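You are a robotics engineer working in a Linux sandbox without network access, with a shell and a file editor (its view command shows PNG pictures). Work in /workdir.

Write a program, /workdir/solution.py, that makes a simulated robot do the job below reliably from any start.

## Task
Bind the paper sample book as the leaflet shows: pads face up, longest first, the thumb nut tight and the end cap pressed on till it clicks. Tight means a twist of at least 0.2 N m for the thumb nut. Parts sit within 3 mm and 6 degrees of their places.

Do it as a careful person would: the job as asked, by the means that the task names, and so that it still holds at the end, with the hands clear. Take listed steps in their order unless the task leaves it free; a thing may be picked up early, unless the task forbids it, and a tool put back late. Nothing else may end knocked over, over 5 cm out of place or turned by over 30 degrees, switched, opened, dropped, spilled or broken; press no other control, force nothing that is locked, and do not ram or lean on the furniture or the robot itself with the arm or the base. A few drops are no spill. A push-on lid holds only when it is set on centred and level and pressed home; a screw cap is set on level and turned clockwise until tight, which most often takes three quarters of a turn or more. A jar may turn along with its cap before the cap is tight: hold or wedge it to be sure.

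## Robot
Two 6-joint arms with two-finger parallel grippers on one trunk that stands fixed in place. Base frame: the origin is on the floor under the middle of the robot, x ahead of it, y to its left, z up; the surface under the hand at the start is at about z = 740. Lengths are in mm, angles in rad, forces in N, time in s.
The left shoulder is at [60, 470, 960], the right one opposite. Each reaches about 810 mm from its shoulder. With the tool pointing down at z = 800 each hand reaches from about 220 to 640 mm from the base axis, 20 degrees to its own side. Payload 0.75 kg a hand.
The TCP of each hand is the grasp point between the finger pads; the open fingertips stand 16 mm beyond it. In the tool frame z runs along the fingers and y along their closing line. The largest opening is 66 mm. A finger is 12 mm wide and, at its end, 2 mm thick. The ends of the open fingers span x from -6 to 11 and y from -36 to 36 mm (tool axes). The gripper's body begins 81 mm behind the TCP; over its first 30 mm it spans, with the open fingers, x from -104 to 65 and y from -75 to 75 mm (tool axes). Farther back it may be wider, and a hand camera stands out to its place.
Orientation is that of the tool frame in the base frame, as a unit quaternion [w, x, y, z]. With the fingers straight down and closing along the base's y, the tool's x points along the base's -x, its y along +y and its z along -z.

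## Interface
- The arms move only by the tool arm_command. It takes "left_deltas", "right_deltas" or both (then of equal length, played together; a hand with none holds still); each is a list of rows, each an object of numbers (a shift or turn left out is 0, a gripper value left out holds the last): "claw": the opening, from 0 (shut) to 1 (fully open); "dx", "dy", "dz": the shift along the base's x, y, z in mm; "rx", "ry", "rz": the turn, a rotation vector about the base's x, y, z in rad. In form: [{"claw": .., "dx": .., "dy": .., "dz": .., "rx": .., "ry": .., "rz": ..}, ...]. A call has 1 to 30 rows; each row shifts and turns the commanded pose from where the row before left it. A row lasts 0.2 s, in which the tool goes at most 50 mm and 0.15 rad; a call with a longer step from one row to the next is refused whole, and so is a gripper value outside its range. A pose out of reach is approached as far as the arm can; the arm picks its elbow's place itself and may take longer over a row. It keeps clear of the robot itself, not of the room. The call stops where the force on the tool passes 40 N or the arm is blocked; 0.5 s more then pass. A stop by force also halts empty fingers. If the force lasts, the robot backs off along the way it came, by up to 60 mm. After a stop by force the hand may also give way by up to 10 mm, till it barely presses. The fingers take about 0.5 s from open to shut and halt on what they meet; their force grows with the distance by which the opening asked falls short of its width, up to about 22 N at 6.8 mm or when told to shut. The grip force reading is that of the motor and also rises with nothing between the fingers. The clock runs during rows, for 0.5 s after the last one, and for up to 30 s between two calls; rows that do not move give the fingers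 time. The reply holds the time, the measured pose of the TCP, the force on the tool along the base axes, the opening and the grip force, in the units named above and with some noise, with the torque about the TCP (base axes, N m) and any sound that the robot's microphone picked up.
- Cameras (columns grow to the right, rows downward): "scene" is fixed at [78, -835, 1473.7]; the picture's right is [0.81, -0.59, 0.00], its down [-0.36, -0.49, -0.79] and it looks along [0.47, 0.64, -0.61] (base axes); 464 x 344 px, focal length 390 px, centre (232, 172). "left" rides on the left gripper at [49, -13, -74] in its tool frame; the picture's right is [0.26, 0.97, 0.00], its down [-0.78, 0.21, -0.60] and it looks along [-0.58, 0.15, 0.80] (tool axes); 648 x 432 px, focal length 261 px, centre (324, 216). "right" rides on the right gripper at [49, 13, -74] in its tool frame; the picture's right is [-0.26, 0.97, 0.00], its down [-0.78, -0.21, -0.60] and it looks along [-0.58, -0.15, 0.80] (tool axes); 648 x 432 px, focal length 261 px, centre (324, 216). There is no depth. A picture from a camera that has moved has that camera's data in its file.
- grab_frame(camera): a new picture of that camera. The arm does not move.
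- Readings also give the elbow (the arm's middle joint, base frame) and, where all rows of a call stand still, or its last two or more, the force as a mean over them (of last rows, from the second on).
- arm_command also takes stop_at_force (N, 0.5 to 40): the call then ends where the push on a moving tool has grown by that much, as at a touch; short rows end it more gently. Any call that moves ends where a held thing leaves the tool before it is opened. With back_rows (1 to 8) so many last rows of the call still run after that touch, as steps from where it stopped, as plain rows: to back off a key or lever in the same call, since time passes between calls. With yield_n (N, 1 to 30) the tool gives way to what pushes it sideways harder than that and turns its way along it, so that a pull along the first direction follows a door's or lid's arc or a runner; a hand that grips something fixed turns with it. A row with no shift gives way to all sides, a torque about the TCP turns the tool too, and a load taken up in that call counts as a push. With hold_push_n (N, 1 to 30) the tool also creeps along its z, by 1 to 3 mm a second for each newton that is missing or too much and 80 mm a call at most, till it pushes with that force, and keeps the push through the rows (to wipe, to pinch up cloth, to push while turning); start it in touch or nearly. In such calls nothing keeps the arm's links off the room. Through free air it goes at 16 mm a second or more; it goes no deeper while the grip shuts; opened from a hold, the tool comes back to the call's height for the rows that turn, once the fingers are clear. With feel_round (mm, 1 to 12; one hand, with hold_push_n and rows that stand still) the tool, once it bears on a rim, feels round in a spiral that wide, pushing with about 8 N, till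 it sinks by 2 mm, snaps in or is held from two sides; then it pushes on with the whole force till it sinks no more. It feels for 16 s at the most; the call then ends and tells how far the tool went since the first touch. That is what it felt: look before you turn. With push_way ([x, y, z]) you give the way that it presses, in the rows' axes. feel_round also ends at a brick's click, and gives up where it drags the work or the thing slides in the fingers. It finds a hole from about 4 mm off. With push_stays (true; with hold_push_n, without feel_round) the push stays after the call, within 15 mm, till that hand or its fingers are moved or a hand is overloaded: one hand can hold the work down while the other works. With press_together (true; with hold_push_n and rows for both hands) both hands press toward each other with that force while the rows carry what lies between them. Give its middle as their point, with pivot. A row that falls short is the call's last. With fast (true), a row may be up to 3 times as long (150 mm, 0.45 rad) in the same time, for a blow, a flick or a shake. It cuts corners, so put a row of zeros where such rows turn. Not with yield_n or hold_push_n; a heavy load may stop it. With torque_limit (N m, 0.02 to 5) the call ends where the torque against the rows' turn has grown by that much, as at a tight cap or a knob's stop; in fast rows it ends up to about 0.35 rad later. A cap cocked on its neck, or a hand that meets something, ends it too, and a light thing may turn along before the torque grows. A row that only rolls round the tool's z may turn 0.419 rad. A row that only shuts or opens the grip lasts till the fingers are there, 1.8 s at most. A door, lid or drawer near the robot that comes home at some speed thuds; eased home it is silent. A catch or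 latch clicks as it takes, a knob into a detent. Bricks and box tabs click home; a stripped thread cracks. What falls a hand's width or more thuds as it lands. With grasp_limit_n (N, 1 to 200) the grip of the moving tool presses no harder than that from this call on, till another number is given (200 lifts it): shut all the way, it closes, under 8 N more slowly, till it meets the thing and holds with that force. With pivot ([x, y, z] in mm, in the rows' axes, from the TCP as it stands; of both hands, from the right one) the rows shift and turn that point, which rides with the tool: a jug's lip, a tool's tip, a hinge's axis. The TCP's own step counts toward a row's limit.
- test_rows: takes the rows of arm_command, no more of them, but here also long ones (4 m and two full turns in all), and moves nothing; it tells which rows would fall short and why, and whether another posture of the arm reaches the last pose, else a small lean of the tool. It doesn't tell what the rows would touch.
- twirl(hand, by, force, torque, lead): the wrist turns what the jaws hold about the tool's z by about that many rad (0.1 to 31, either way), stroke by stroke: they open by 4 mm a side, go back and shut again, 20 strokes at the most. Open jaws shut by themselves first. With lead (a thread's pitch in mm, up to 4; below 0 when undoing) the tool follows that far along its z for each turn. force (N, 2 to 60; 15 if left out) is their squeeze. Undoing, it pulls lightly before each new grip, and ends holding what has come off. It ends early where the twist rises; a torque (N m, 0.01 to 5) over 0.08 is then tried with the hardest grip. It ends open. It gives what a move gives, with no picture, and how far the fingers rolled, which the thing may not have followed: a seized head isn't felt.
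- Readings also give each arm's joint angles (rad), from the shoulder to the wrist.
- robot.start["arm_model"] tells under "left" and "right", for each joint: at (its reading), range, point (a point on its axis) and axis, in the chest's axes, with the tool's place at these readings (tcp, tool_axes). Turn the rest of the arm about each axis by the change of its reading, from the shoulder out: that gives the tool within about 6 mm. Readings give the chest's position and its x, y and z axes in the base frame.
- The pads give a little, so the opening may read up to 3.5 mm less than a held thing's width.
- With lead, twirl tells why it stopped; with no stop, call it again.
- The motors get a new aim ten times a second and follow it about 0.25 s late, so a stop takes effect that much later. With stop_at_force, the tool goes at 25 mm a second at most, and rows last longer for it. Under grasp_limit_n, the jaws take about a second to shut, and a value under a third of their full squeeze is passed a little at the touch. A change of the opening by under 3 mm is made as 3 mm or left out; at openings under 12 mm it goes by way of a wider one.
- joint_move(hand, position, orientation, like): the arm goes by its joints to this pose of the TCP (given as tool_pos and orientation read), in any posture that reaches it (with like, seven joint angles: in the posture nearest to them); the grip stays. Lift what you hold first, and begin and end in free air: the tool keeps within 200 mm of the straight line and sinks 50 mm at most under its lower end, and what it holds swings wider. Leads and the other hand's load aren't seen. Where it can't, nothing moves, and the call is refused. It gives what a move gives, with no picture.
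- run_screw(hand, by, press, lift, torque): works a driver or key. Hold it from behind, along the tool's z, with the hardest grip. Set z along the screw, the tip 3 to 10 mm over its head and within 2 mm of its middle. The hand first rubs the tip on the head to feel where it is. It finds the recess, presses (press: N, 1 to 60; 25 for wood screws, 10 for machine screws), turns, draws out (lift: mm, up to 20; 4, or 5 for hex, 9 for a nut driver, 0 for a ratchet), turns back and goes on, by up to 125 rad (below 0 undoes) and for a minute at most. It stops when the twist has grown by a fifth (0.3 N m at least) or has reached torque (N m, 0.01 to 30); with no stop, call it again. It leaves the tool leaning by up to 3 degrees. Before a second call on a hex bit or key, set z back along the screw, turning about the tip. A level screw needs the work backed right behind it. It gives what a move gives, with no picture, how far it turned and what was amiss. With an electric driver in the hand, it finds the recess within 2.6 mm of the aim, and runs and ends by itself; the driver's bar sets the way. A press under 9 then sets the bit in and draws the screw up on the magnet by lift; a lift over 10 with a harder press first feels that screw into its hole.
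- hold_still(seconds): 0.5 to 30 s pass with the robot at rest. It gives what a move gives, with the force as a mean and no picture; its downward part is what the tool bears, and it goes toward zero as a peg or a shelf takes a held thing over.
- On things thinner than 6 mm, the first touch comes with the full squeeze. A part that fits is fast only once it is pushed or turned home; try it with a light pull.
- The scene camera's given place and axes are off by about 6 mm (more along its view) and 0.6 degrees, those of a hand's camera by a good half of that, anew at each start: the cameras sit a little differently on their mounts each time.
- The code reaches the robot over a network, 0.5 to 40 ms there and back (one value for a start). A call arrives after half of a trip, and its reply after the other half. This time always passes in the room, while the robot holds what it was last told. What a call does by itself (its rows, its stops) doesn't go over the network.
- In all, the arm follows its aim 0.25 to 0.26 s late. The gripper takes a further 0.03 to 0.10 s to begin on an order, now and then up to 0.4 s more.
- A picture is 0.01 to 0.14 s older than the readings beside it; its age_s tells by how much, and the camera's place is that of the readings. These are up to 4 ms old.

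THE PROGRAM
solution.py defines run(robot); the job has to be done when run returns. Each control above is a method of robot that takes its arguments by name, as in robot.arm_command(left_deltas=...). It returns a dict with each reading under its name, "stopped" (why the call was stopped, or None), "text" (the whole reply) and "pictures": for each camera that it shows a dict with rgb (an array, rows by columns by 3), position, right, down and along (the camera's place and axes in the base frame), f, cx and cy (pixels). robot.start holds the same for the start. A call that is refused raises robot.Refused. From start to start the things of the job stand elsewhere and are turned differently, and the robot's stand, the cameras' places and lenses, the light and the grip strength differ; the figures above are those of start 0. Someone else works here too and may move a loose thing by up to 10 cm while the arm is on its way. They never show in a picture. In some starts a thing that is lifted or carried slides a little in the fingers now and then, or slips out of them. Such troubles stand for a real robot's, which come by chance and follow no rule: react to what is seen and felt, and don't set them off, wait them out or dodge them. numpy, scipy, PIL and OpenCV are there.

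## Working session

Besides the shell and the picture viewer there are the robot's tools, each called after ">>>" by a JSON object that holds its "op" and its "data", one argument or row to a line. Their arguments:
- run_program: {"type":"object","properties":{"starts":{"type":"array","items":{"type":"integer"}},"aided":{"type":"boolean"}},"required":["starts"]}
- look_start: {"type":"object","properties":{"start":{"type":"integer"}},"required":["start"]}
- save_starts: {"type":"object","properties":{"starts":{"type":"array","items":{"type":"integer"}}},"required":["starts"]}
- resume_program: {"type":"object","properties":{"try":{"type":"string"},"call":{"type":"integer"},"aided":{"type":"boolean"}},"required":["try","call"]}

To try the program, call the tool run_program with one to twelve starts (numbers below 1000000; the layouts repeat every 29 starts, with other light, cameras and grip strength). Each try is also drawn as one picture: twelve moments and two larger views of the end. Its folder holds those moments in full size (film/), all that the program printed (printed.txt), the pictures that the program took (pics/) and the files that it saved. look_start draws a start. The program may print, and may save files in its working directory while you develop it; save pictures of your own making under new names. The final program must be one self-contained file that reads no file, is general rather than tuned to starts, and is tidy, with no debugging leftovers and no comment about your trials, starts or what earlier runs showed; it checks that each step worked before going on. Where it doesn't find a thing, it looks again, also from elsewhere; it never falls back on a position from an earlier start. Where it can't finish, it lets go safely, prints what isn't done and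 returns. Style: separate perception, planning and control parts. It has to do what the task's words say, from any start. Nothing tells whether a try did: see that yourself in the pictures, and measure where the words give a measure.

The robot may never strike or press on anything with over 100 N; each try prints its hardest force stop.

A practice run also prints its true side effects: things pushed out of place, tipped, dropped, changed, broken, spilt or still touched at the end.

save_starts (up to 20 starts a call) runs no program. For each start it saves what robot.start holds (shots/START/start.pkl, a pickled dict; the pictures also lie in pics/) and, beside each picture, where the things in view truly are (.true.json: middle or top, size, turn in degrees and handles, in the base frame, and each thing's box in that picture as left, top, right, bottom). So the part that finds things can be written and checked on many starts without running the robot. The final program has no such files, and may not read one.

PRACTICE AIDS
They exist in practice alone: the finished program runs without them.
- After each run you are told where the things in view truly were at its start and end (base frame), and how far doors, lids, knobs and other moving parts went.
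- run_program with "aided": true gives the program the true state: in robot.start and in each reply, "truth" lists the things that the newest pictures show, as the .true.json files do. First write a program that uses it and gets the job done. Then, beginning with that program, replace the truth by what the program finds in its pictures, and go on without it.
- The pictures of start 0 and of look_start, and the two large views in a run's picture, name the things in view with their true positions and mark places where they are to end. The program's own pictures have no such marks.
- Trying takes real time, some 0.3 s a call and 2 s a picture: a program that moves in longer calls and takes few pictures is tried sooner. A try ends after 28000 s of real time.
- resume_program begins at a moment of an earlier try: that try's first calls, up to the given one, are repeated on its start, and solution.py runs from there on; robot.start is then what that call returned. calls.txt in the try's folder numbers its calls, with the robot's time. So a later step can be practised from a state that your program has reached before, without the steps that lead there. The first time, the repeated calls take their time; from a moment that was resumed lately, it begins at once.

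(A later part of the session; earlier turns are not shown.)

```bash
cd /workdir && cat mk.sh && wc -l src/*.py dev/*.py && cat src/p10_geometry.py src/p20_things.py
```

```text
#!/bin/bash
cd /workdir; cat src/p*.py dev/trace.py $1 > solution.py; python3 -m py_compile solution.py; python3 -m pyflakes solution.py 2>/dev/null | head
   177 src/p10_geometry.py
   158 src/p20_things.py
   352 src/p30_perception.py
   112 src/p40_world.py
    94 src/p45_eyes.py
   317 src/p50_planning.py
   155 src/p60_control.py
   397 src/p70_task.py
    13 dev/a1.py
    22 dev/a10.py
    13 dev/a11.py
     7 dev/a12.py
    28 dev/a2.py
    18 dev/a3.py
    32 dev/a4.py
    53 dev/a5.py
    33 dev/a6.py
    24 dev/a7.py
    11 dev/a8.py
    15 dev/a9.py
    99 dev/ba.py
    28 dev/c1.py
    15 dev/c2.py
    32 dev/e1.py
    47 dev/e2.py
    53 dev/e3.py
    65 dev/e4.py
    61 dev/e5.py
    41 dev/e6.py
    47 dev/e7.py
     8 dev/ed.py
    17 dev/f1.py
    81 dev/f2.py
    16 dev/k1.py
    26 dev/kin0.py
    29 dev/lib.py
     6 dev/m1.py
     8 dev/m2.py
    14 dev/m3.py
    12 dev/mont.py
    14 dev/n1.py
    14 dev/n2.py
    11 dev/n3.py
    10 dev/n4.py
    17 dev/n5.py
    11 dev/r1.py
    10 dev/r2.py
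     9 dev/r3.py
    19 dev/reach.py
    13 dev/rec.py
    47 dev/replay.py
    12 dev/show.py
    43 dev/sm.py
    11 dev/t1.py
     8 dev/t10.py
    15 dev/t2.py
    25 dev/t3.py
    11 dev/t4.py
    42 dev/t5.py
    33 dev/t6.py
    17 dev/t7.py
    33 dev/t8.py
    22 dev/t9.py
   112 dev/trace.py
    17 dev/truths.py
    82 dev/vis0.py
     6 dev/w1.py
    11 dev/w2.py
    11 dev/x1.py
    12 dev/x2.py
    19 dev/x3.py
    23 dev/x4.py
    27 dev/x5.py
    29 dev/x6.py
    38 dev/xlib.py
  3570 total
"""Binds the paper sample book: pads, cover and clamp plate on the posts, then nut and end cap."""

import copy
from dataclasses import dataclass
from itertools import product

import cv2
import numpy as np
from scipy.spatial.transform import Rotation

# =============================================================================
# Geometry.  Lengths in mm, angles in rad, poses as 4 x 4 matrices.
# =============================================================================

UP = np.array([0.0, 0.0, 1.0])


def rotation(vector):
    return cv2.Rodrigues(np.array(vector, float))[0]


def pose(turn=None, place=(0.0, 0.0, 0.0)):
    T = np.eye(4)
    if turn is not None:
        T[:3, :3] = turn
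    T[:3, 3] = place
    return T


def shift(x=0.0, y=0.0, z=0.0):
    return pose(None, (x, y, z))


def spin(axis, angle):
    """Turn(s) about coordinate axis 0, 1 or 2; angle may be an array."""
    angle = np.asarray(angle, float)
    T = np.zeros(angle.shape + (4, 4))
    i, j = (axis + 1) % 3, (axis + 2) % 3
    T[..., axis, axis] = T[..., 3, 3] = 1.0
    T[..., i, i] = T[..., j, j] = np.cos(angle)
    T[..., j, i] = np.sin(angle)
    T[..., i, j] = -T[..., j, i]
    return T


def level(x, y, z, yaw):
    return shift(x, y, z) @ spin(2, yaw)


def from_axes(axes, place):
    """Pose from three axes that are only nearly orthonormal."""
    u, _, vt = np.linalg.svd(np.transpose(axes))
    return pose(u @ vt, place)


def inverse(T):
    out = np.zeros_like(T)
    R = np.swapaxes(T[..., :3, :3], -1, -2)
    out[..., :3, :3] = R
    out[..., :3, 3] = -(R @ T[..., :3, 3:])[..., 0]
    out[..., 3, 3] = 1.0
    return out


def carry(T, points):
    return points @ T[:3, :3].T + T[:3, 3]


def heading(T):
    return np.arctan2(T[..., 1, 0], T[..., 0, 0])


def slope(T):
    """Angle between a pose's z axis and the vertical."""
    return float(np.arccos(np.clip(T[2, 2], -1.0, 1.0)))


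def wrap(angle):
    return (angle + np.pi) % (2 * np.pi) - np.pi


def length(v):
    return np.linalg.norm(v, axis=-1)


def unit(v):
    return v / np.maximum(length(v), 1e-9)[..., None]


def difference(A, B):
    """Shift and rotation vector, in the base's axes, that take pose B to pose A."""
    turn = Rotation.from_matrix(A[:3, :3] @ B[:3, :3].T).as_rotvec()
    return np.r_[A[:3, 3] - B[:3, 3], turn]


def nudged(T, step):
    """Inverse of difference: pose T shifted and turned in the base's axes."""
    return pose(rotation(step[3:]) @ T[:3, :3], T[:3, 3] + step[:3])


def blend(A, B, share):
    return nudged(A, difference(B, A) * share)


class Chain:
    """Kinematics of one arm: waist, shoulder, elbow and a roll-pitch-roll wrist.

    Joint angles are those of the right arm; the left arm's readings are mirrored into them.
    """

    JOINTS = [0, 1, 3, 4, 5, 6]
    AXES = (2, 1, 1, 2, 1, 2)

    def __init__(self, model, chest):
        points = np.array(model["point"])[self.JOINTS] + chest[2] * UP
        mirror = np.sign(model["axis"][0][2])
        self.signs = np.array([mirror, 1, 1, mirror, 1, mirror])
        self.limits = np.array(model["range"])[self.JOINTS]
        self.zero = np.zeros(6)
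        self.base = shift(*points[1])
        upper = points[2] - points[1]
        self.upper = length(upper)
        self.fore = length(points[4] - points[2])
        self.hand = shift(z=length(model["tcp"] + chest[2] * UP - points[4]))
        at = self.angles(model["at"])
        self.crook = np.arctan2(upper[0] * np.cos(at[0]) + upper[1] * np.sin(at[0]), upper[2]) - at[1]

    def angles(self, reading):
        return np.array(reading)[self.JOINTS] * self.signs

    def reading(self, q):
        return np.insert(q * self.signs, 2, 0.0).tolist()

    def corrected(self, errors):
        """This arm with errors in its joints' zeros, its base, its links and its hand."""
        other = copy.copy(self)
        other.zero = errors[:6]
        other.base = nudged(self.base, errors[6:12])
        other.upper, other.fore = self.upper + errors[12], self.fore + errors[13]
        other.hand = self.hand @ nudged(np.eye(4), errors[14:20] + errors[20:26])
        return other

    def frames(self, q):
        """Frames of the six joints and of the tool."""
        links = [np.eye(4)] * 6
        links[2] = shift(self.upper * np.sin(self.crook), 0.0, self.upper * np.cos(self.crook))
        links[3] = shift(z=self.fore)
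        T, out = self.base, []
        for link, axis, angle in zip(links, self.AXES, q + self.zero):
            T = T @ link @ spin(axis, angle)
            out.append(T)
        return out + [T @ self.hand]

    def tool(self, q):
        return self.frames(q)[-1]

    def jacobian(self, q):
        frames = self.frames(q)
        axes = np.array([F[:3, k] for F, k in zip(frames, self.AXES)])
        levers = frames[-1][:3, 3] - np.array([F[:3, 3] for F in frames[:6]])
        return np.vstack([np.cross(axes, levers).T, axes.T])

    def solve(self, T):
        """Elbow-up joint angles for tool pose(s) T, and how much reach (mm) is left over."""
        T = inverse(self.base) @ T @ inverse(self.hand)
        wrist = T[..., :3, 3]
        a, b = self.upper, self.fore
        span = np.clip(length(wrist), 50.0, a + b - 0.01)
        bend = np.arccos((span * span - a * a - b * b) / (2 * a * b))
        lift = np.arctan2(b * np.sin(bend), a + b * np.cos(bend))
        waist = np.arctan2(wrist[..., 1], wrist[..., 0])
        shoulder = np.arctan2(length(wrist[..., :2]), wrist[..., 2]) - lift - self.crook
        elbow = bend + self.crook
        W = inverse(spin(2, waist) @ spin(1, shoulder + elbow)) @ T
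        q = np.stack([waist, shoulder, elbow, np.arctan2(W[..., 1, 2], W[..., 0, 2]),
                      np.arccos(np.clip(W[..., 2, 2], -1, 1)), np.arctan2(W[..., 2, 1], -W[..., 2, 0])], axis=-1)
        return wrap(q - self.zero), a + b - length(wrist)


# =============================================================================
# The things of the job, as the leaflet shows them.  A part's frame lies on its
# underside at its first hole, with x toward its far end.  The stand's frame
# lies on its base at the tall post, so a bound part is just raised from there.
# =============================================================================

TABLE = 740.0
REST = TABLE + 12.0
POST_PITCH = 28.0
BASE = 14.0
TALL_POST = 100.0
SHORT_POST = 73.0
WORK_AREA = np.array([[230.0, -760.0], [810.0, 540.0]])


@dataclass(frozen=True)
class Colour:
    """Log ratios red/green and green/blue and a range of brightness, all relative to the table's."""
    red: float
    yellow: float
    spread: float
    darkest: float = 0.15
    lightest: float = 4.0
    glint: "Colour" = None

    def likeness(self, rgb):
        rgb = rgb + 0.024
        off = np.hypot(np.log(rgb[..., 0] / rgb[..., 1]) - self.red, np.log(rgb[..., 1] / rgb[..., 2]) - self.yellow)
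        light = rgb.mean(axis=-1)
        like = 1.0 / (1.0 + (off / self.spread) ** 4 + (self.darkest / light) ** 8 + (light / self.lightest) ** 8)
        return np.maximum(like, self.glint.likeness(rgb)) if self.glint else like


BLACK = Colour(0.0, 0.0, 0.25, 0.0, 0.5)
BRASS = Colour(0.26, 1.05, 0.28, 0.1, glint=Colour(0.1, 0.6, 0.45, 1.05))
STEEL = Colour(0.0, 0.0, 0.2, 0.1)
WOOD = Colour(0.24, 0.3, 0.12, 0.12)
BARE = Colour(0.0, 0.0, 0.06, 0.42)


class Solid:
    """An upright prism on the x axis: a box, or a rod where no width is given."""

    def __init__(self, colour, back, front, bottom, top, width=None, bevel=0.0, knurl=0.0, trust=1.0):
        self.colour, self.round, self.bevel, self.knurl = colour, width is None, bevel, knurl
        half = (front - back if self.round else width) / 2
        self.low, self.high = np.array([back, -half, bottom]), np.array([front, half, top])
        self.middle = (self.low + self.high) / 2
        if self.round:
            self.normals = circle(int(np.clip(4 * half, 16, 53)))
            self.rim = self.middle * [1, 1, 0] + half * self.normals
            self.weights = np.full(len(self.rim), trust)
        else:
            corners = np.array([[back, -half, 0], [front, -half, 0], [front, half, 0], [back, half, 0]])
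            sides = [np.linspace(a, b, int(length(b - a) / 3) + 4)[1:-1] for a, b in zip(corners, np.roll(corners, -1, 0))]
            self.rim = np.vstack(sides)
            counts = np.array([len(side) for side in sides])
            self.normals = np.repeat([[0.0, -1, 0], [1, 0, 0], [0, 1, 0], [-1, 0, 0]], counts, axis=0)
            self.weights = trust * np.repeat(np.minimum(1.0, 18.0 / counts), counts)  # a side's samples share errors

    def skin(self):
        """Points that stand for it as an obstacle: its top, and the axis of a tall one."""
        axis = np.linspace(self.middle * [1, 1, 0], self.middle * [1, 1, 0] + self.high[2] * UP, 12)
        if self.round:
            return np.vstack([self.rim[::2] + self.high[2] * UP, axis])
        xs, ys = (np.linspace(a, b, int((b - a) / 9) + 2) for a, b in zip(self.low[:2], self.high[:2]))
        return np.array(list(product(xs, ys, [self.high[2]])))

    def outside(self, points):
        """How far points lie outside this solid's box."""
        return np.maximum(self.low - points, points - self.high).max(axis=-1)

    def hides(self, eye, points):
        """Which points lie behind or in this solid's box, seen from the eye."""
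        way = points - eye
        way = np.where(np.abs(way) < 1e-6, 1e-6, way)
        a, b = (self.low - eye) / way, (self.high - eye) / way
        enter, leave = np.minimum(a, b).max(axis=1), np.maximum(a, b).min(axis=1)
        return (enter < leave) & (enter < 1.0 - 1.0 / length(way)) & (leave > 0.0)


def circle(count):
    angles = np.arange(count) * 2 * np.pi / count
    return np.c_[np.cos(angles), np.sin(angles), np.zeros(count)]


@dataclass(eq=False)
class Thing:
    name: str
    solids: list
    holes: tuple = ()
    bore: float = 3.45
    labelled: bool = False

    @property
    def body(self):
        return self.solids[0]

    @property
    def is_stand(self):
        return len(self.solids) > 1

    @property
    def size(self):
        return self.body.high - self.body.low

    def twin(self, T, like):
        """Of the poses in which a round or symmetric thing looks as at T, the one nearest to another."""
        turn = heading(inverse(T) @ like)
        if not self.body.round:
            turn = np.pi * np.round(turn / np.pi)
        return T @ shift(self.body.middle[0]) @ spin(2, turn) @ shift(-self.body.middle[0])

    def face(self):
        """Points on the plain part of its top."""
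        body = self.body
        if body.round:
            return 0.6 * body.rim + body.high[2] * UP
        xs = np.arange(body.low[0] + 4.0, body.high[0] - (14.0 if self.labelled else 3.0), 6.0)
        return np.array([[x, y * body.high[1], body.high[2]] for x in xs for y in (-0.88, -0.5, 0.5, 0.88)])


def slab(name, colour, long, width=48.0, thick=7.0, labelled=True):
    return Thing(name, [Solid(colour, -14.0, long - 14.0, 0.0, thick, width)], (0.0, POST_PITCH), labelled=labelled)


STAND = Thing("stand", [Solid(BLACK, -24.9, 165.4, -BASE, 0.0, 69.7, bevel=0.5),
                        Solid(STEEL, -3.0, 3.0, 0.0, TALL_POST, bevel=0.1),
                        Solid(STEEL, POST_PITCH - 3.0, POST_PITCH + 3.0, 0.0, SHORT_POST, bevel=0.1)])
PLATE = slab("clamp plate", BRASS, 56.0, 26.0, 6.0, labelled=False)
SLABS = [slab("white pad", Colour(-0.01, -0.075, 0.04, 0.5), 168.0),
         slab("pink pad", Colour(0.28, -0.18, 0.13), 157.0),
         slab("yellow pad", Colour(0.01, 0.64, 0.17), 146.0),
         slab("blue pad", Colour(-0.24, -0.28, 0.15), 135.0),
         slab("green pad", Colour(-0.32, 0.32, 0.14), 124.0),
         slab("orange pad", Colour(0.40, 0.64, 0.17), 113.0),
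         slab("purple pad", Colour(0.21, -0.44, 0.14), 102.0),
         slab("cream pad", Colour(0.05, 0.14, 0.07, 0.5), 91.0),
         slab("red pad", Colour(0.89, 0.04, 0.25, 0.1), 80.0),
         slab("cover board", BLACK, 70.0, thick=5.0),
         PLATE]
NUT = Thing("thumb nut", [Solid(BRASS, -13.25, 13.25, 4.5, 14.0, knurl=0.4)], (0.0,), bore=3.0)  # its head
CAP = Thing("end cap", [Solid(BLACK, -7.5, 7.5, 0.0, 16.0, bevel=3.0)])
POST = Thing("post", [Solid(STEEL, -3.0, 3.0, 0.0, 14.0)])  # the piece by which the stand is dragged
PARTS = SLABS + [NUT, CAP]
THINGS = [STAND] + PARTS
SEATS = dict(zip(SLABS + [NUT], np.cumsum([0.0] + [part.size[2] for part in SLABS])))
SEATS[CAP] = TALL_POST - 9.0
THREAD_START = SEATS[NUT] + 6.0  # the nut slides down the post this far


def loaded_stand(top):
    """The stand as it looks with a part uppermost; that part has some play on the posts."""
    (back, _, _), (front, half, thick) = top.body.low, top.body.high
    solid = Solid(top.body.colour, back, front, SEATS[top], SEATS[top] + thick, 2 * half, trust=0.15)
    return Thing(STAND.name, STAND.solids + [solid])
```

```bash
cd /workdir && cat src/p30_perception.py
```

```text
# =============================================================================
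# Perception: pictures of the hand cameras, and things fitted to their edges.
# =============================================================================

# Silhouette of a finger in the tool frame (y counts outward from the jaw's face):
# start, end, outward direction and number of samples of each straight piece.
FINGER_OUTLINE = [((7.65, 2.2, 15.8), (16.6, 21.0, -28.0), (1.0, 0.0, 0.0), 24),
                  ((6.5, 0.08, 15.5), (0.0, -0.07, 15.2), (0.0, -1.0, 0.2), 6),
                  ((-2.2, 0.08, 14.5), (-22.2, 5.65, -40.56), (-1.0, 0.0, 0.0), 24)]
FINGERTIP = np.array([2.5, 0.0, 15.5])
EDGE_NOISE = 0.7  # px, with room for errors that neighbouring samples share
OUTLINE, FOOT, CREASE, HOLE = range(4)


@dataclass
class Edges:
    """Samples of a thing's edges in its own frame."""
    points: np.ndarray
    tangents: np.ndarray
    outward: np.ndarray
    kinds: np.ndarray
    solids: np.ndarray
    weights: np.ndarray

    @staticmethod
    def joined(pieces):
        def column(k, shape):
            return np.concatenate([np.broadcast_to(p[k], (len(p[0]),) + shape) for p in pieces])
        return Edges(*(column(k, (3,) if k < 3 else ()) for k in range(6)))

    @property
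    def outline(self):
        return (self.kinds <= FOOT) & (self.solids == 0)

    def only(self, which):
        return Edges(*(column[which] for column in vars(self).values()))


def edges_of(thing, eye, focal):
    """The edges that a thing shows to an eye, which is given in the thing's frame."""
    pieces = []
    for k, solid in enumerate(thing.solids):
        top, bottom = solid.rim + solid.high[2] * UP, solid.rim + solid.low[2] * UP
        normals, tangents = solid.normals, np.cross(UP, solid.normals)
        facing = ((eye - top) * normals).sum(axis=1)
        side_pixels = (solid.high[2] - solid.low[2]) * facing * focal / ((eye - top) ** 2).sum(axis=1)
        far, near = facing <= 0, (facing > 0) & (k == 0)
        wide = (side_pixels > 3.5) & (solid.bevel == 0.0)
        top += solid.bevel * (unit(np.cross(tangents, eye - top)) - normals - UP)
        pieces += [(top[far], tangents[far], normals[far], OUTLINE, k, solid.weights[far]),
                   (bottom[near], tangents[near], -UP, FOOT, k, 0.2 * solid.weights[near]),
                   (top[wide], tangents[wide], normals[wide], CREASE, k, 0.5 * solid.weights[wide])]
        if solid.round:
            heights = np.arange(solid.low[2] + 1.5, solid.high[2] - solid.bevel, 2.5)
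            for sign in (1.0, -1.0):
                side = sign * unit(np.cross(UP, eye - solid.middle))
                flank = solid.middle * [1, 1, 0] + solid.high[1] * side + heights[:, None] * UP
                pieces.append((flank, UP, side, OUTLINE, k, min(1.0, 15.0 / len(flank))))
    ring = circle(16)
    for x in thing.holes:
        pieces.append((thing.bore * ring + [x, 0.0, thing.body.high[2]], np.cross(UP, ring), -ring, HOLE, 0, 1.0))
    edges = Edges.joined(pieces)
    if thing.labelled:
        edges = edges.only((edges.points[:, 0] < thing.body.high[0] - 1.0) | (edges.kinds != CREASE))
    return edges


def finger_edges(opening):
    pieces = []
    for mirror in (np.array([1.0, 1.0, 1.0]), np.array([1.0, -1.0, 1.0])):
        for start, end, outward, count in FINGER_OUTLINE:
            points = np.linspace(start, end, count + 4)[2:-2] + [0.0, opening / 2, 0.0]
            pieces.append((points * mirror, unit(np.subtract(end, start)) * mirror, outward * mirror, OUTLINE, 0, 1.0))
    return Edges.joined(pieces)


class View:
    """What a hand camera at a given pose can see."""

    def __init__(self, shot, camera):
        self.camera = camera
        self.focal = shot["f"]
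        self.centre = np.array([shot["cx"], shot["cy"]]) - 0.5
        self.clear = np.zeros(shot["rgb"].shape[:2], np.uint8)
        self.clear[4:-4, 4:-4] = 1

    @property
    def eye(self):
        return self.camera[:3, 3]

    def project(self, points):
        seen = carry(inverse(self.camera), points)
        return self.focal * seen[..., :2] / np.maximum(seen[..., 2:], 1.0) + self.centre

    def cast(self, pixels, z):
        """Where the pixels' rays meet the level z."""
        rays = np.c_[(pixels - self.centre) / self.focal, np.ones(len(pixels))] @ self.camera[:3, :3].T
        return self.eye + rays * ((z - self.eye[2]) / np.minimum(rays[:, 2:], -0.02))

    def mask_fingers(self, tool, opening):
        (tip, top, _, _), _, (corner, bottom, _, _) = FINGER_OUTLINE
        outline = np.array([np.add(top, 0.55 * np.subtract(top, tip)), tip, corner, bottom]) + [0.0, opening / 2, 0.0]
        hidden = np.zeros_like(self.clear)
        for mirror in (1.0, -1.0):
            pixels = self.project(carry(tool, outline * [1.0, mirror, 1.0]))
            beyond = [pixels[-1] + [0, 500], pixels[0] + [0, 900]]
            cv2.fillPoly(hidden, [np.vstack([pixels, beyond]).round().astype(np.int32)], 1)
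        self.clear &= 1 - cv2.dilate(hidden, np.ones((7, 7), np.uint8))

    def shows(self, points, others=()):
        """Which points are in the picture and not behind the fingers or other (thing, pose) pairs."""
        pixels = np.clip(self.project(points).round(), 0, np.array(self.clear.shape[::-1]) - 1).astype(int)
        shown = self.clear[pixels[:, 1], pixels[:, 0]] > 0
        for thing, T in others:
            own = inverse(T)
            for solid in thing.solids:
                shown &= ~solid.hides(carry(own, self.eye), carry(own, points))
        return shown

    def edges(self, thing, T, screens):
        """The edges of a thing at T that are in view, and their share of its outline."""
        edges = edges_of(thing, carry(inverse(T), self.eye), self.focal)
        shown = self.shows(carry(T, edges.points), screens(T))
        return edges.only(shown), shown[edges.outline].mean()

    def normals(self, edges, T):
        """The edges' pixels, and the outward normals there."""
        at = self.project(carry(T, edges.points))
        across = unit(self.project(carry(T, edges.points + 0.2 * edges.tangents)) - at)[:, ::-1] * [1.0, -1.0]
        outward = self.project(carry(T, edges.points + 0.2 * edges.outward)) - at
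        return at, across * np.sign((outward * across).sum(axis=1))[:, None]

    def sensitivity(self, points, normals, T):
        """How far edge points move along their normals in the picture as the pose T is nudged."""
        seen = carry(inverse(self.camera), points)
        depth = np.maximum(seen[:, 2:], 1.0)
        slopes = np.c_[normals, -(normals * seen[:, :2]).sum(axis=1, keepdims=True) / depth] * self.focal / depth
        slopes = slopes @ self.camera[:3, :3].T
        return np.c_[slopes, np.cross(points - T[:3, 3], slopes)]

    def doubt(self, thing, T, screens):
        """How poorly this view would place a level thing at T, or the stand's tall post's tip, in mm."""
        edges, share = self.edges(thing, T, screens)
        centre = T @ shift(z=TALL_POST * thing.is_stand)
        J = self.sensitivity(carry(T, edges.points), self.normals(edges, T)[1], centre)
        weights = edges.weights * np.where(edges.solids > 0, 0.3, 1.0) / EDGE_NOISE ** 2
        prior = np.diag(np.array([10.0, 10.0, 2.0, 0.015, 0.015, 0.001 if thing.body.round else 0.1]) ** -2.0)
        spread = np.diag(np.linalg.inv(J.T @ (J * weights[:, None]) + prior))
        return np.sqrt(spread[:2].sum() + 0.1 * spread[2] + 30.0 ** 2 * spread[5]) + 0.5 * (1.0 - share) ** 2


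class Picture(View):
    """A hand camera's picture, scaled so that the bare table reads 1 in each channel."""

    def __init__(self, shot, camera, white):
        super().__init__(shot, camera)
        self.image = cv2.GaussianBlur(shot["rgb"].astype(np.float32), (0, 0), 0.6) / white

    def balance(self):
        """Scales the picture by the table's colour in it, where enough of that shows; gives the factor."""
        pixels = np.argwhere(self.clear[::4, ::4])[:, ::-1] * 4
        spots = self.cast(pixels, TABLE)[:, :2]
        pixels = pixels[((spots > WORK_AREA[0] + 50) & (spots < WORK_AREA[1] - 130)).all(axis=1)]
        if self.eye[2] < TABLE + 260.0 or len(pixels) < 1500:
            return np.ones(3, np.float32)
        colours = self.image[pixels[:, 1], pixels[:, 0]]
        light = colours.mean(axis=1)
        table = np.median(colours[light > 0.7 * np.percentile(light, 90)], axis=0)
        self.image /= table
        return table

    def colours(self, pixels):
        grid = pixels.reshape(len(pixels), -1, 2).astype(np.float32)
        found = cv2.remap(self.image, grid, None, cv2.INTER_LINEAR, borderMode=cv2.BORDER_REPLICATE)
        return found.reshape(pixels.shape[:-1] + (3,))

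    def trace(self, edges, colours, T, reach):
        """Looks across each edge for a change of colour: normals, places along them, and which were found."""
        at, across = self.normals(edges, T)
        steps = np.arange(-reach - 2.5, reach + 2.51, 0.5)
        line = at[:, None] + steps[:, None] * across[:, None]
        along = across[:, ::-1] * [1.0, -1.0] * np.where(edges.kinds == HOLE, 0.3, 1.0)[:, None]
        profile = sum(self.colours(line + k * along[:, None]) for k in (-1, 0, 1)) / 3
        like = np.zeros(profile.shape[:2])
        for k, colour in enumerate(colours):
            like[edges.solids == k] = colour.likeness(profile[edges.solids == k])
        change = length(profile[:, 2:] - profile[:, :-2])
        before, peak, after = change[:, 2:-4], change[:, 3:-3], change[:, 4:-2]
        inside, outside = like[:, :-8], like[:, 8:] * (edges.kinds <= FOOT)[:, None]
        steps = steps[4:-4]
        merit = (np.minimum(peak, 0.15) * ((peak >= before) & (peak > after)) * (0.05 + inside) * (1.0 - 0.7 * outside)
                 * np.exp(-0.5 * (steps / reach) ** 2))
        best = np.arange(len(at)), merit.argmax(axis=1)
        bend = np.minimum((before - 2 * peak + after)[best], -1e-6)
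        offsets = steps[best[1]] + np.clip(0.25 * (before - after)[best] / bend, -0.25, 0.25)
        return across, (at * across).sum(axis=1) + offsets, (merit[best] > 0.004) & (peak[best] > 0.02)

    def align(self, edges_at, colours, guess, prior, reaches, ragged=0.0):
        """Moves a pose, of which a guess and its information are given, till its edges lie on the picture's."""
        T = guess
        for reach in reaches:
            edges = edges_at(T)
            if len(edges.points) < 8:
                return None
            normals, places, found = self.trace(edges, colours, T, reach)
            for scale in np.maximum(0.35 + ragged, reach * np.array([0.4, 0.25, 0.15, 0.1])):
                points = carry(T, edges.points)
                misses = places - (self.project(points) * normals).sum(axis=1)
                J = self.sensitivity(points, normals, T)
                weights = found * edges.weights / (1.0 + (misses / scale) ** 2) / max(EDGE_NOISE, 2 * scale) ** 2
                information = J.T @ (J * weights[:, None])
                pull = J.T @ (weights * misses)
                step = np.linalg.solve(information + prior, pull - prior @ difference(T, guess))
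                T = nudged(T, step)
        matched = found & (np.abs(misses) < np.where(edges.kinds == FOOT, 1.8, 0.9) + ragged)
        return Sighting(T, information, pull - information @ step, edges, matched)

    def fit(self, thing, guess, spread, screens, axes=np.eye(3)):
        """Fits a thing within a spread, in the given axes, of a guess; screens gives what may hide it at a pose."""
        slack = 1.5 * min(12.0, max(spread[:3])) + 0.4 * max(spread[3:]) * thing.size[0] * (not thing.body.round)
        scale = self.focal / length(guess[:3, 3] - self.eye)
        reach, ragged = np.clip(slack * scale, 3.0, 18.0), thing.body.knurl * scale
        reaches = [r for r in (reach, reach / 2, reach / 4) if r >= 3.0] + [2.0 + ragged] * 2
        colours = [solid.colour for solid in thing.solids]
        root = np.kron(np.eye(2), axes) / spread
        sighting = self.align(lambda T: self.edges(thing, T, screens)[0], colours, guess, root @ root.T, reaches, ragged)
        return sighting and self.judge(thing, sighting, screens)

    def judge(self, thing, sighting, screens):
        """Rates a fit by its outline, its colour, and its holes or posts."""
        body, edges, T = thing.body, sighting.edges, sighting.pose
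        others = screens(T)
        face = carry(T, thing.face())
        face = face[np.all([self.shows(face + 2.5 * way, others) for way in circle(4)], axis=0)]
        if edges.outline.sum() < 8 or len(face) < 3 * (not thing.is_stand):
            return None
        fill = body.colour.likeness(self.colours(self.project(face))).mean() if len(face) > 2 else 1.0
        rim = edges.points[edges.outline]
        around = carry(T, rim + 5.0 * unit((rim - body.middle) / thing.size * [1, 1, 0.3]))
        sighting.spill = body.colour.likeness(self.colours(self.project(around))).mean()
        sighting.share = self.edges(thing, T, screens)[1]
        sighting.score = sighting.matched[edges.outline].mean() * min(1.0, fill / 0.8)
        marks = [sighting.matched[edges.solids > 0].mean()] if (edges.solids > 0).sum() >= 10 else []
        for x in thing.holes:
            spots = carry(T, np.vstack([1.5 * circle(4), 7.0 * circle(8)]) + [x, 0.0, body.high[2]])
            if self.shows(spots[:4], others).all():
                colours = np.log(self.colours(self.project(spots)) + 0.03)
                marks.append(min(1.0, np.median(length(colours[:4] - np.median(colours[4:], axis=0))) / 0.6))
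        plain = not (thing.holes or thing.is_stand)
        sighting.marks = (sighting.score * (1.0 - sighting.spill)) ** 3 if plain else min(marks, default=0.0)
        return sighting

    def guesses(self, thing, body, purity):
        """Rough poses for a thing, from the patches that have the colour of one of its solids."""
        size = body.high - body.low
        z = TABLE + BASE if thing.is_stand else TABLE if body.round else (TABLE + REST) / 2
        mask = ((body.colour.likeness(cv2.blur(self.image, (3, 3))) > purity) & self.clear).astype(np.uint8)
        mask = cv2.morphologyEx(mask, cv2.MORPH_OPEN, np.ones((3, 3), np.uint8))
        for contour in cv2.findContours(mask, cv2.RETR_EXTERNAL, cv2.CHAIN_APPROX_NONE)[0]:
            spots = self.cast(contour[:, 0], z + body.low[2] + 0.7 * size[2])[:, :2].astype(np.float32)
            centre, sides, angle = cv2.minAreaRect(spots)
            filled = cv2.contourArea(cv2.convexHull(spots)) / size[:2].prod()
            if not (0.22 < filled < 2.5 and (WORK_AREA[0] < centre).all() and (centre < WORK_AREA[1]).all()):
                continue
            for quarter in range(1 if body.round else 4):
                slack = size[:2] - (sides[::-1] if quarter % 2 else sides)
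                if (slack < -10.0 - 0.25 * size[:2] - body.round * size[2]).any():
                    continue
                middle = level(*centre, z, np.radians(angle) + quarter * np.pi / 2)
                for dx, dy in product(*([0.0] if gap < 12.0 else [-gap / 2, gap / 2] for gap in slack)):
                    yield middle @ shift(dx - body.middle[0], dy)

    def search(self, thing, screens, share):
        """The best sure sighting of a thing, with that share of it in view, anywhere in the picture."""
        spread = [14.0, 14.0, 20.0] + [0.2 if thing is PLATE else 0.05] * 2 + [0.08]
        for purity, body in product((0.5, 0.9), thing.solids[:1] + thing.solids[3:]):
            sure = []
            for guess in self.guesses(thing, body, purity):
                if self.edges(thing, guess, screens)[1] > share - 0.15:
                    sighting = self.fit(thing, guess, spread, screens)
                    if sighting and sighting.sure and sighting.share > share and abs(sighting.pose[2, 3] - guess[2, 3]) < 45.0:
                        sure.append(sighting)
            if sure:
                return max(sure, key=lambda sighting: sighting.merit)
        return None

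    def rails(self):
        """Points on the wooden rests in the picture."""
        wood = cv2.erode(((WOOD.likeness(cv2.blur(self.image, (3, 3))) > 0.5) & self.clear).astype(np.uint8), None)
        spots = self.cast(np.argwhere(wood[::2, ::2])[:, ::-1] * 2, REST - 1.0)
        return np.unique(np.round(spots / 3.0) * 3.0, axis=0) * [1, 1, 0] + REST * UP

    def fit_fingers(self, tool, opening):
        edges = finger_edges(opening)
        return self.align(lambda T: edges.only(self.shows(carry(T, edges.points))), [BLACK], tool,
                          np.diag(np.repeat([3.0, 0.006], 3) ** -2.0), (45, 30, 15, 8, 4, 2, 2))


@dataclass
class Sighting:
    pose: np.ndarray
    information: np.ndarray  # what the edges alone tell about the pose
    pull: np.ndarray  # which way they would move it still
    edges: Edges
    matched: np.ndarray
    share: float = 0.0  # of its outline that is in view
    score: float = 0.0  # for its outline and its colour
    spill: float = 0.0  # how much of its colour there is outside it
    marks: float = 0.0  # for its holes or posts

    @property
    def merit(self):
        return self.score * (0.3 + 0.7 * self.marks) * (1.0 - self.spill)

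    @property
    def fair(self):
        """Good enough for a thing that was expected there."""
        return self.score > 0.55 and self.share > 0.12

    @property
    def sure(self):
        return self.score * (1.0 - self.spill) > 0.55 and self.share > 0.3 and self.marks > 0.45


class Floor:
    """A map of where the table has been seen bare."""

    CELL = 4.0

    def __init__(self):
        xs, ys = (np.arange(a - 60.0, b, self.CELL) for a, b in WORK_AREA.T)
        self.cells = np.stack(np.broadcast_arrays(xs[:, None], ys[None], TABLE), axis=-1)
        self.bare = np.zeros(self.cells.shape[:2], np.uint8)
        self.seen_from = np.full(self.bare.shape, 620.0)

    def note(self, picture):
        distance = length(self.cells - picture.eye)
        better = picture.shows(self.cells.reshape(-1, 3)).reshape(distance.shape) & (distance < self.seen_from)
        self.bare[better] = BARE.likeness(picture.colours(picture.project(self.cells)))[better] > 0.4
        self.seen_from[better] = distance[better]

    def index(self, points):
        cell = ((points[..., :2] - self.cells[0, 0, :2]) / self.CELL).round().astype(int)
        return tuple(np.clip(cell[..., k], 0, self.bare.shape[k] - 1) for k in (0, 1))

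    def room(self, points, obstacles):
        """Distance from each point to the nearest place that is not bare or holds an obstacle."""
        free = cv2.medianBlur(self.bare, 3)
        free[self.index(obstacles)] = 0
        return self.CELL * cv2.distanceTransform(free, cv2.DIST_L2, 5)[self.index(points)]
```

```bash
cd /workdir && cat src/p40_world.py src/p45_eyes.py
```

```text
class World:
    """Where the things are and how the arms truly stand: one Kalman filter, fed with sightings.

    Each arm has the errors of Chain.corrected; the last six change as the arm moves about.
    """

    ARM_SPREAD = np.array([0.02, 0.03, 0.03, 0.05, 0.03, 0.07] + [4.0] * 3 + [0.012, 0.012, 0.0] + [2.0] * 2
                          + [0.4] * 3 + [0.002] * 3 + [0.45] * 3 + [0.003] * 3)
    UNKNOWN = np.array([60.0] * 3 + [0.6] * 3)
    MODEL_ERROR = np.array([0.1] * 3 + [0.0015] * 3)

    def __init__(self, chains):
        self.nominal = chains
        self.errors = {hand: np.zeros(26) for hand in chains}
        self.mounts = {}
        self.postures = {}
        self.poses = {}
        self.slots = {hand: np.arange(26) + 26 * k for k, hand in enumerate(chains)}
        self.slots.update({thing: np.arange(6) + 26 * len(chains) + 6 * k for k, thing in enumerate(THINGS)})
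        self.P = np.diag(np.r_[np.tile(self.ARM_SPREAD, len(chains)), np.tile(self.UNKNOWN, len(THINGS))] ** 2)

    def chain(self, hand):
        return self.nominal[hand].corrected(self.errors[hand])

    def camera(self, hand):
        return self.chain(hand).tool(self.postures[hand]) @ self.mounts[hand]

    def moved(self, hand, q):
        """The arm looks from a new posture: what was learned about the last spot fades."""
        keep = np.exp(-length(q - self.postures.get(hand, q)) / 0.8 - 0.03)
        self.postures[hand] = q
        local = self.slots[hand][20:]
        self.errors[hand][20:] *= keep
        self.P[local] *= keep
        self.P[:, local] *= keep
        self.P[local, local] += (1.0 - keep ** 2) * self.ARM_SPREAD[20:] ** 2

    def put(self, thing, T, spread):
        """Starts anew with a thing at about this pose."""
        slot = self.slots[thing]
        self.poses[thing] = T
        self.P[slot], self.P[:, slot] = 0.0, 0.0
        self.P[slot, slot] = np.square(spread)

    def loosen(self, thing, spread):
        slot = self.slots[thing]
        self.P[slot, slot] += np.square(spread)

    def forget(self, thing):
        self.poses.pop(thing, None)

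    def dependence(self, hand, thing, T):
        """How the pose in which a thing appears to the camera depends on the filter's state."""
        q = self.postures[hand]
        held = inverse(self.chain(hand).tool(q)) @ T
        H = np.zeros((6, len(self.P)))
        H[:, self.slots[thing]] = np.eye(6)
        for column, step in zip(self.slots[hand], np.eye(26) * 1e-4):
            H[:, column] = -1e4 * difference(self.nominal[hand].corrected(self.errors[hand] + step).tool(q) @ held, T)
        return H

    def spread(self, hand, thing):
        H = self.dependence(hand, thing, self.poses[thing])
        return np.sqrt(np.diag(H @ self.P @ H.T))

    def correct(self, H, surprise, R, gate=np.inf):
        """A Kalman step, unless the surprise is beyond the gate."""
        S = H @ self.P @ H.T + R
        if surprise @ np.linalg.solve(S, surprise) > gate:
            return False
        gain = np.linalg.solve(S, H @ self.P).T
        step = gain @ surprise
        self.P -= gain @ H @ self.P
        self.P = (self.P + self.P.T) / 2
        for hand in self.errors:
            self.errors[hand] += step[self.slots[hand]]
        for thing in self.poses:
            self.poses[thing] = nudged(self.poses[thing], step[self.slots[thing]])
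        return True

    def observe(self, hand, thing, sighting):
        """Takes in a sighting; where it contradicts what was known, the thing has moved."""
        noise = np.linalg.inv(sighting.information + np.diag(self.UNKNOWN ** -2.0))
        R = noise + np.diag(self.MODEL_ERROR ** 2)
        H = self.dependence(hand, thing, sighting.pose)
        seen = sighting.pose
        if thing in self.poses and (thing.body.round or thing is PLATE):
            self.poses[thing] = thing.twin(self.poses[thing], seen)
        if thing not in self.poses or not self.correct(
                H, difference(seen, self.poses[thing]) + noise @ sighting.pull, R, 45.0):
            local = self.slots[hand][20:]
            self.P[local, local] += (thing in self.poses) * (2.0 * self.ARM_SPREAD[20:]) ** 2
            self.put(thing, seen, self.UNKNOWN)
            self.correct(H, noise @ sighting.pull, R)
        for known in self.poses:
            self.settle(known)

    def settle(self, thing):
        """A thing that may well lie level on the table or on a rest does so, and the stand always."""
        slot, rows = self.slots[thing], np.eye(len(self.P))
        gate = np.inf if thing is STAND else 14.0
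        if self.P[slot[3], slot[3]] > 0.002 ** 2:
            tilt = np.cross(self.poses[thing][:3, 2], UP)
            tilt *= slope(self.poses[thing]) / max(length(tilt), 1e-9)
            if not self.correct(rows[slot[3:5]], tilt[:2], np.eye(2) * 0.001 ** 2, gate):
                return
        z, variance = self.poses[thing][2, 3], self.P[slot[2], slot[2]]
        if variance > 0.2 ** 2 and (variance < 2.5 ** 2 or thing is STAND):
            floor = TABLE + BASE if thing is STAND else REST if z > (TABLE + REST) / 2 else TABLE
            self.correct(rows[slot[2:3]], np.array([floor - z]), np.eye(1) * 0.15 ** 2, gate)


class Eyes:
    """Takes pictures and keeps the world up to date: loose things, held parts and bound ones."""

    def __init__(self, robot, world, arms):
        self.robot, self.world, self.arms = robot, world, arms
        self.bound = {}  # part: its pose on the stand
        self.floor = Floor()
        self.shots, self.whites, self.read_mounts = {}, {}, {}
        for hand, arm in arms.items():
            shot = self.shots[hand] = robot.start["pictures"][hand]
            self.read_mounts[hand] = inverse(arm.nominal.tool(arm.q)) @ self.read_camera(shot)
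            white = np.percentile(shot["rgb"][:150], 70, axis=(0, 1)).astype(np.float32)
            picture = Picture(shot, self.read_camera(shot), white)
            self.whites[hand] = [white * picture.balance()]
            world.mounts[hand] = inverse(picture.fit_fingers(arm.tool(), arm.opening).pose) @ picture.camera

    @staticmethod
    def read_camera(shot):
        return from_axes([shot["right"], shot["down"], shot["along"]], shot["position"])

    def places(self):
        """All known (thing, pose) pairs."""
        poses = dict(self.world.poses)
        if STAND in poses:
            poses.update({part: poses[STAND] @ T for part, T in self.bound.items()})
        poses.update({arm.held: arm.tool() @ arm.grip for arm in self.arms.values() if arm.held})
        return list(poses.items())

    def look_of(self, thing):
        slabs = [part for part in self.bound if part in SLABS]
        return loaded_stand(slabs[-1]) if thing is STAND and slabs else thing

    def screens(self, thing, arm, tool=None):
        """Gives, for a pose of the thing, the things that may hide it from this arm's camera."""
        fixed = [(arm.held, (arm.tool() if tool is None else tool) @ arm.grip)] if arm.held not in (None, thing) else []
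        if thing is STAND:
            return lambda T: fixed + [(part, T @ seat) for part, seat in self.bound.items()]
        fixed += [(other, T) for other, T in self.places() if other is not thing and (other is STAND or other in self.bound)]
        return lambda T: fixed

    def view(self, arm):
        view = View(self.shots[arm.hand], arm.tool() @ self.world.mounts[arm.hand])
        view.mask_fingers(arm.tool(), arm.opening)
        return view

    def picture(self, arm):
        hand = arm.hand
        shot = self.robot.grab_frame(camera=hand)["pictures"][hand]
        arm.q = arm.angles_at(self.read_camera(shot) @ inverse(self.read_mounts[hand]), arm.q, 0.01)
        self.world.moved(hand, arm.q)
        white = np.median(self.whites[hand], axis=0)
        picture = Picture(shot, self.world.camera(hand), white)
        picture.mask_fingers(arm.tool(), arm.opening)
        if not arm.held:
            self.whites[hand].append(white * picture.balance())
        return picture

    def locate(self, arm, picture, thing, strict=False):
        """Looks for a loose thing, first where it was and then, if it should show there, in the whole picture."""
        world, look, screens, sighting = self.world, self.look_of(thing), self.screens(thing, arm), None
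        if thing in world.poses:
            if picture.shows(carry(world.poses[thing], thing.body.rim)).mean() < (0.6 if strict else 0.1):
                return False
            spread = world.spread(arm.hand, thing) + np.array([2.0] * 3 + [0.01] * 3)
            sighting = picture.fit(look, world.poses[thing], np.minimum(spread, [12.0] * 3 + [0.15] * 3), screens)
        if not (sighting and (sighting.sure or sighting.score > 0.85)):
            elsewhere = picture.search(look, screens, 0.8 if strict and look is thing else 0.3)
            sighting = max(filter(None, [sighting, elsewhere]), key=lambda s: s.merit, default=None)
        if not (sighting and (sighting.sure if strict else sighting.fair)):
            return False
        world.observe(arm.hand, thing, sighting)
        picture.camera = world.camera(arm.hand)
        return True

    def measure_grip(self, arm, picture):
        """Finds how the held part sits in the fingers; only a clearly better fit shows that it has slid."""
        part, tool = arm.held, arm.tool()
        pivot = tool @ shift(*FINGERTIP)
        slid = [2.5, 0.8, 2.5, 0.015, 0.02 if part.body.round else 0.06, 0.015]
        trials = [(0.0, [0.3] * 3 + [0.005] * 3), (0.0, slid)]
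        trials += [] if part.body.round else [(pitch, slid) for pitch in (0.2, -0.2, 0.45, -0.45)]
        best = None
        for pitch, spread in trials:
            guess = pivot @ spin(1, pitch) @ inverse(pivot) @ tool @ arm.grip
            sighting = picture.fit(part, guess, spread, self.screens(part, arm), tool[:3, :3])
            if sighting and sighting.score > (best.score + 0.08 if best else 0.0):
                best = sighting
            if best and best.score > (0.8 if spread is slid else 0.92):
                break
        if best and best.fair:
            arm.grip = inverse(tool) @ best.pose
        return bool(best and best.fair)
```

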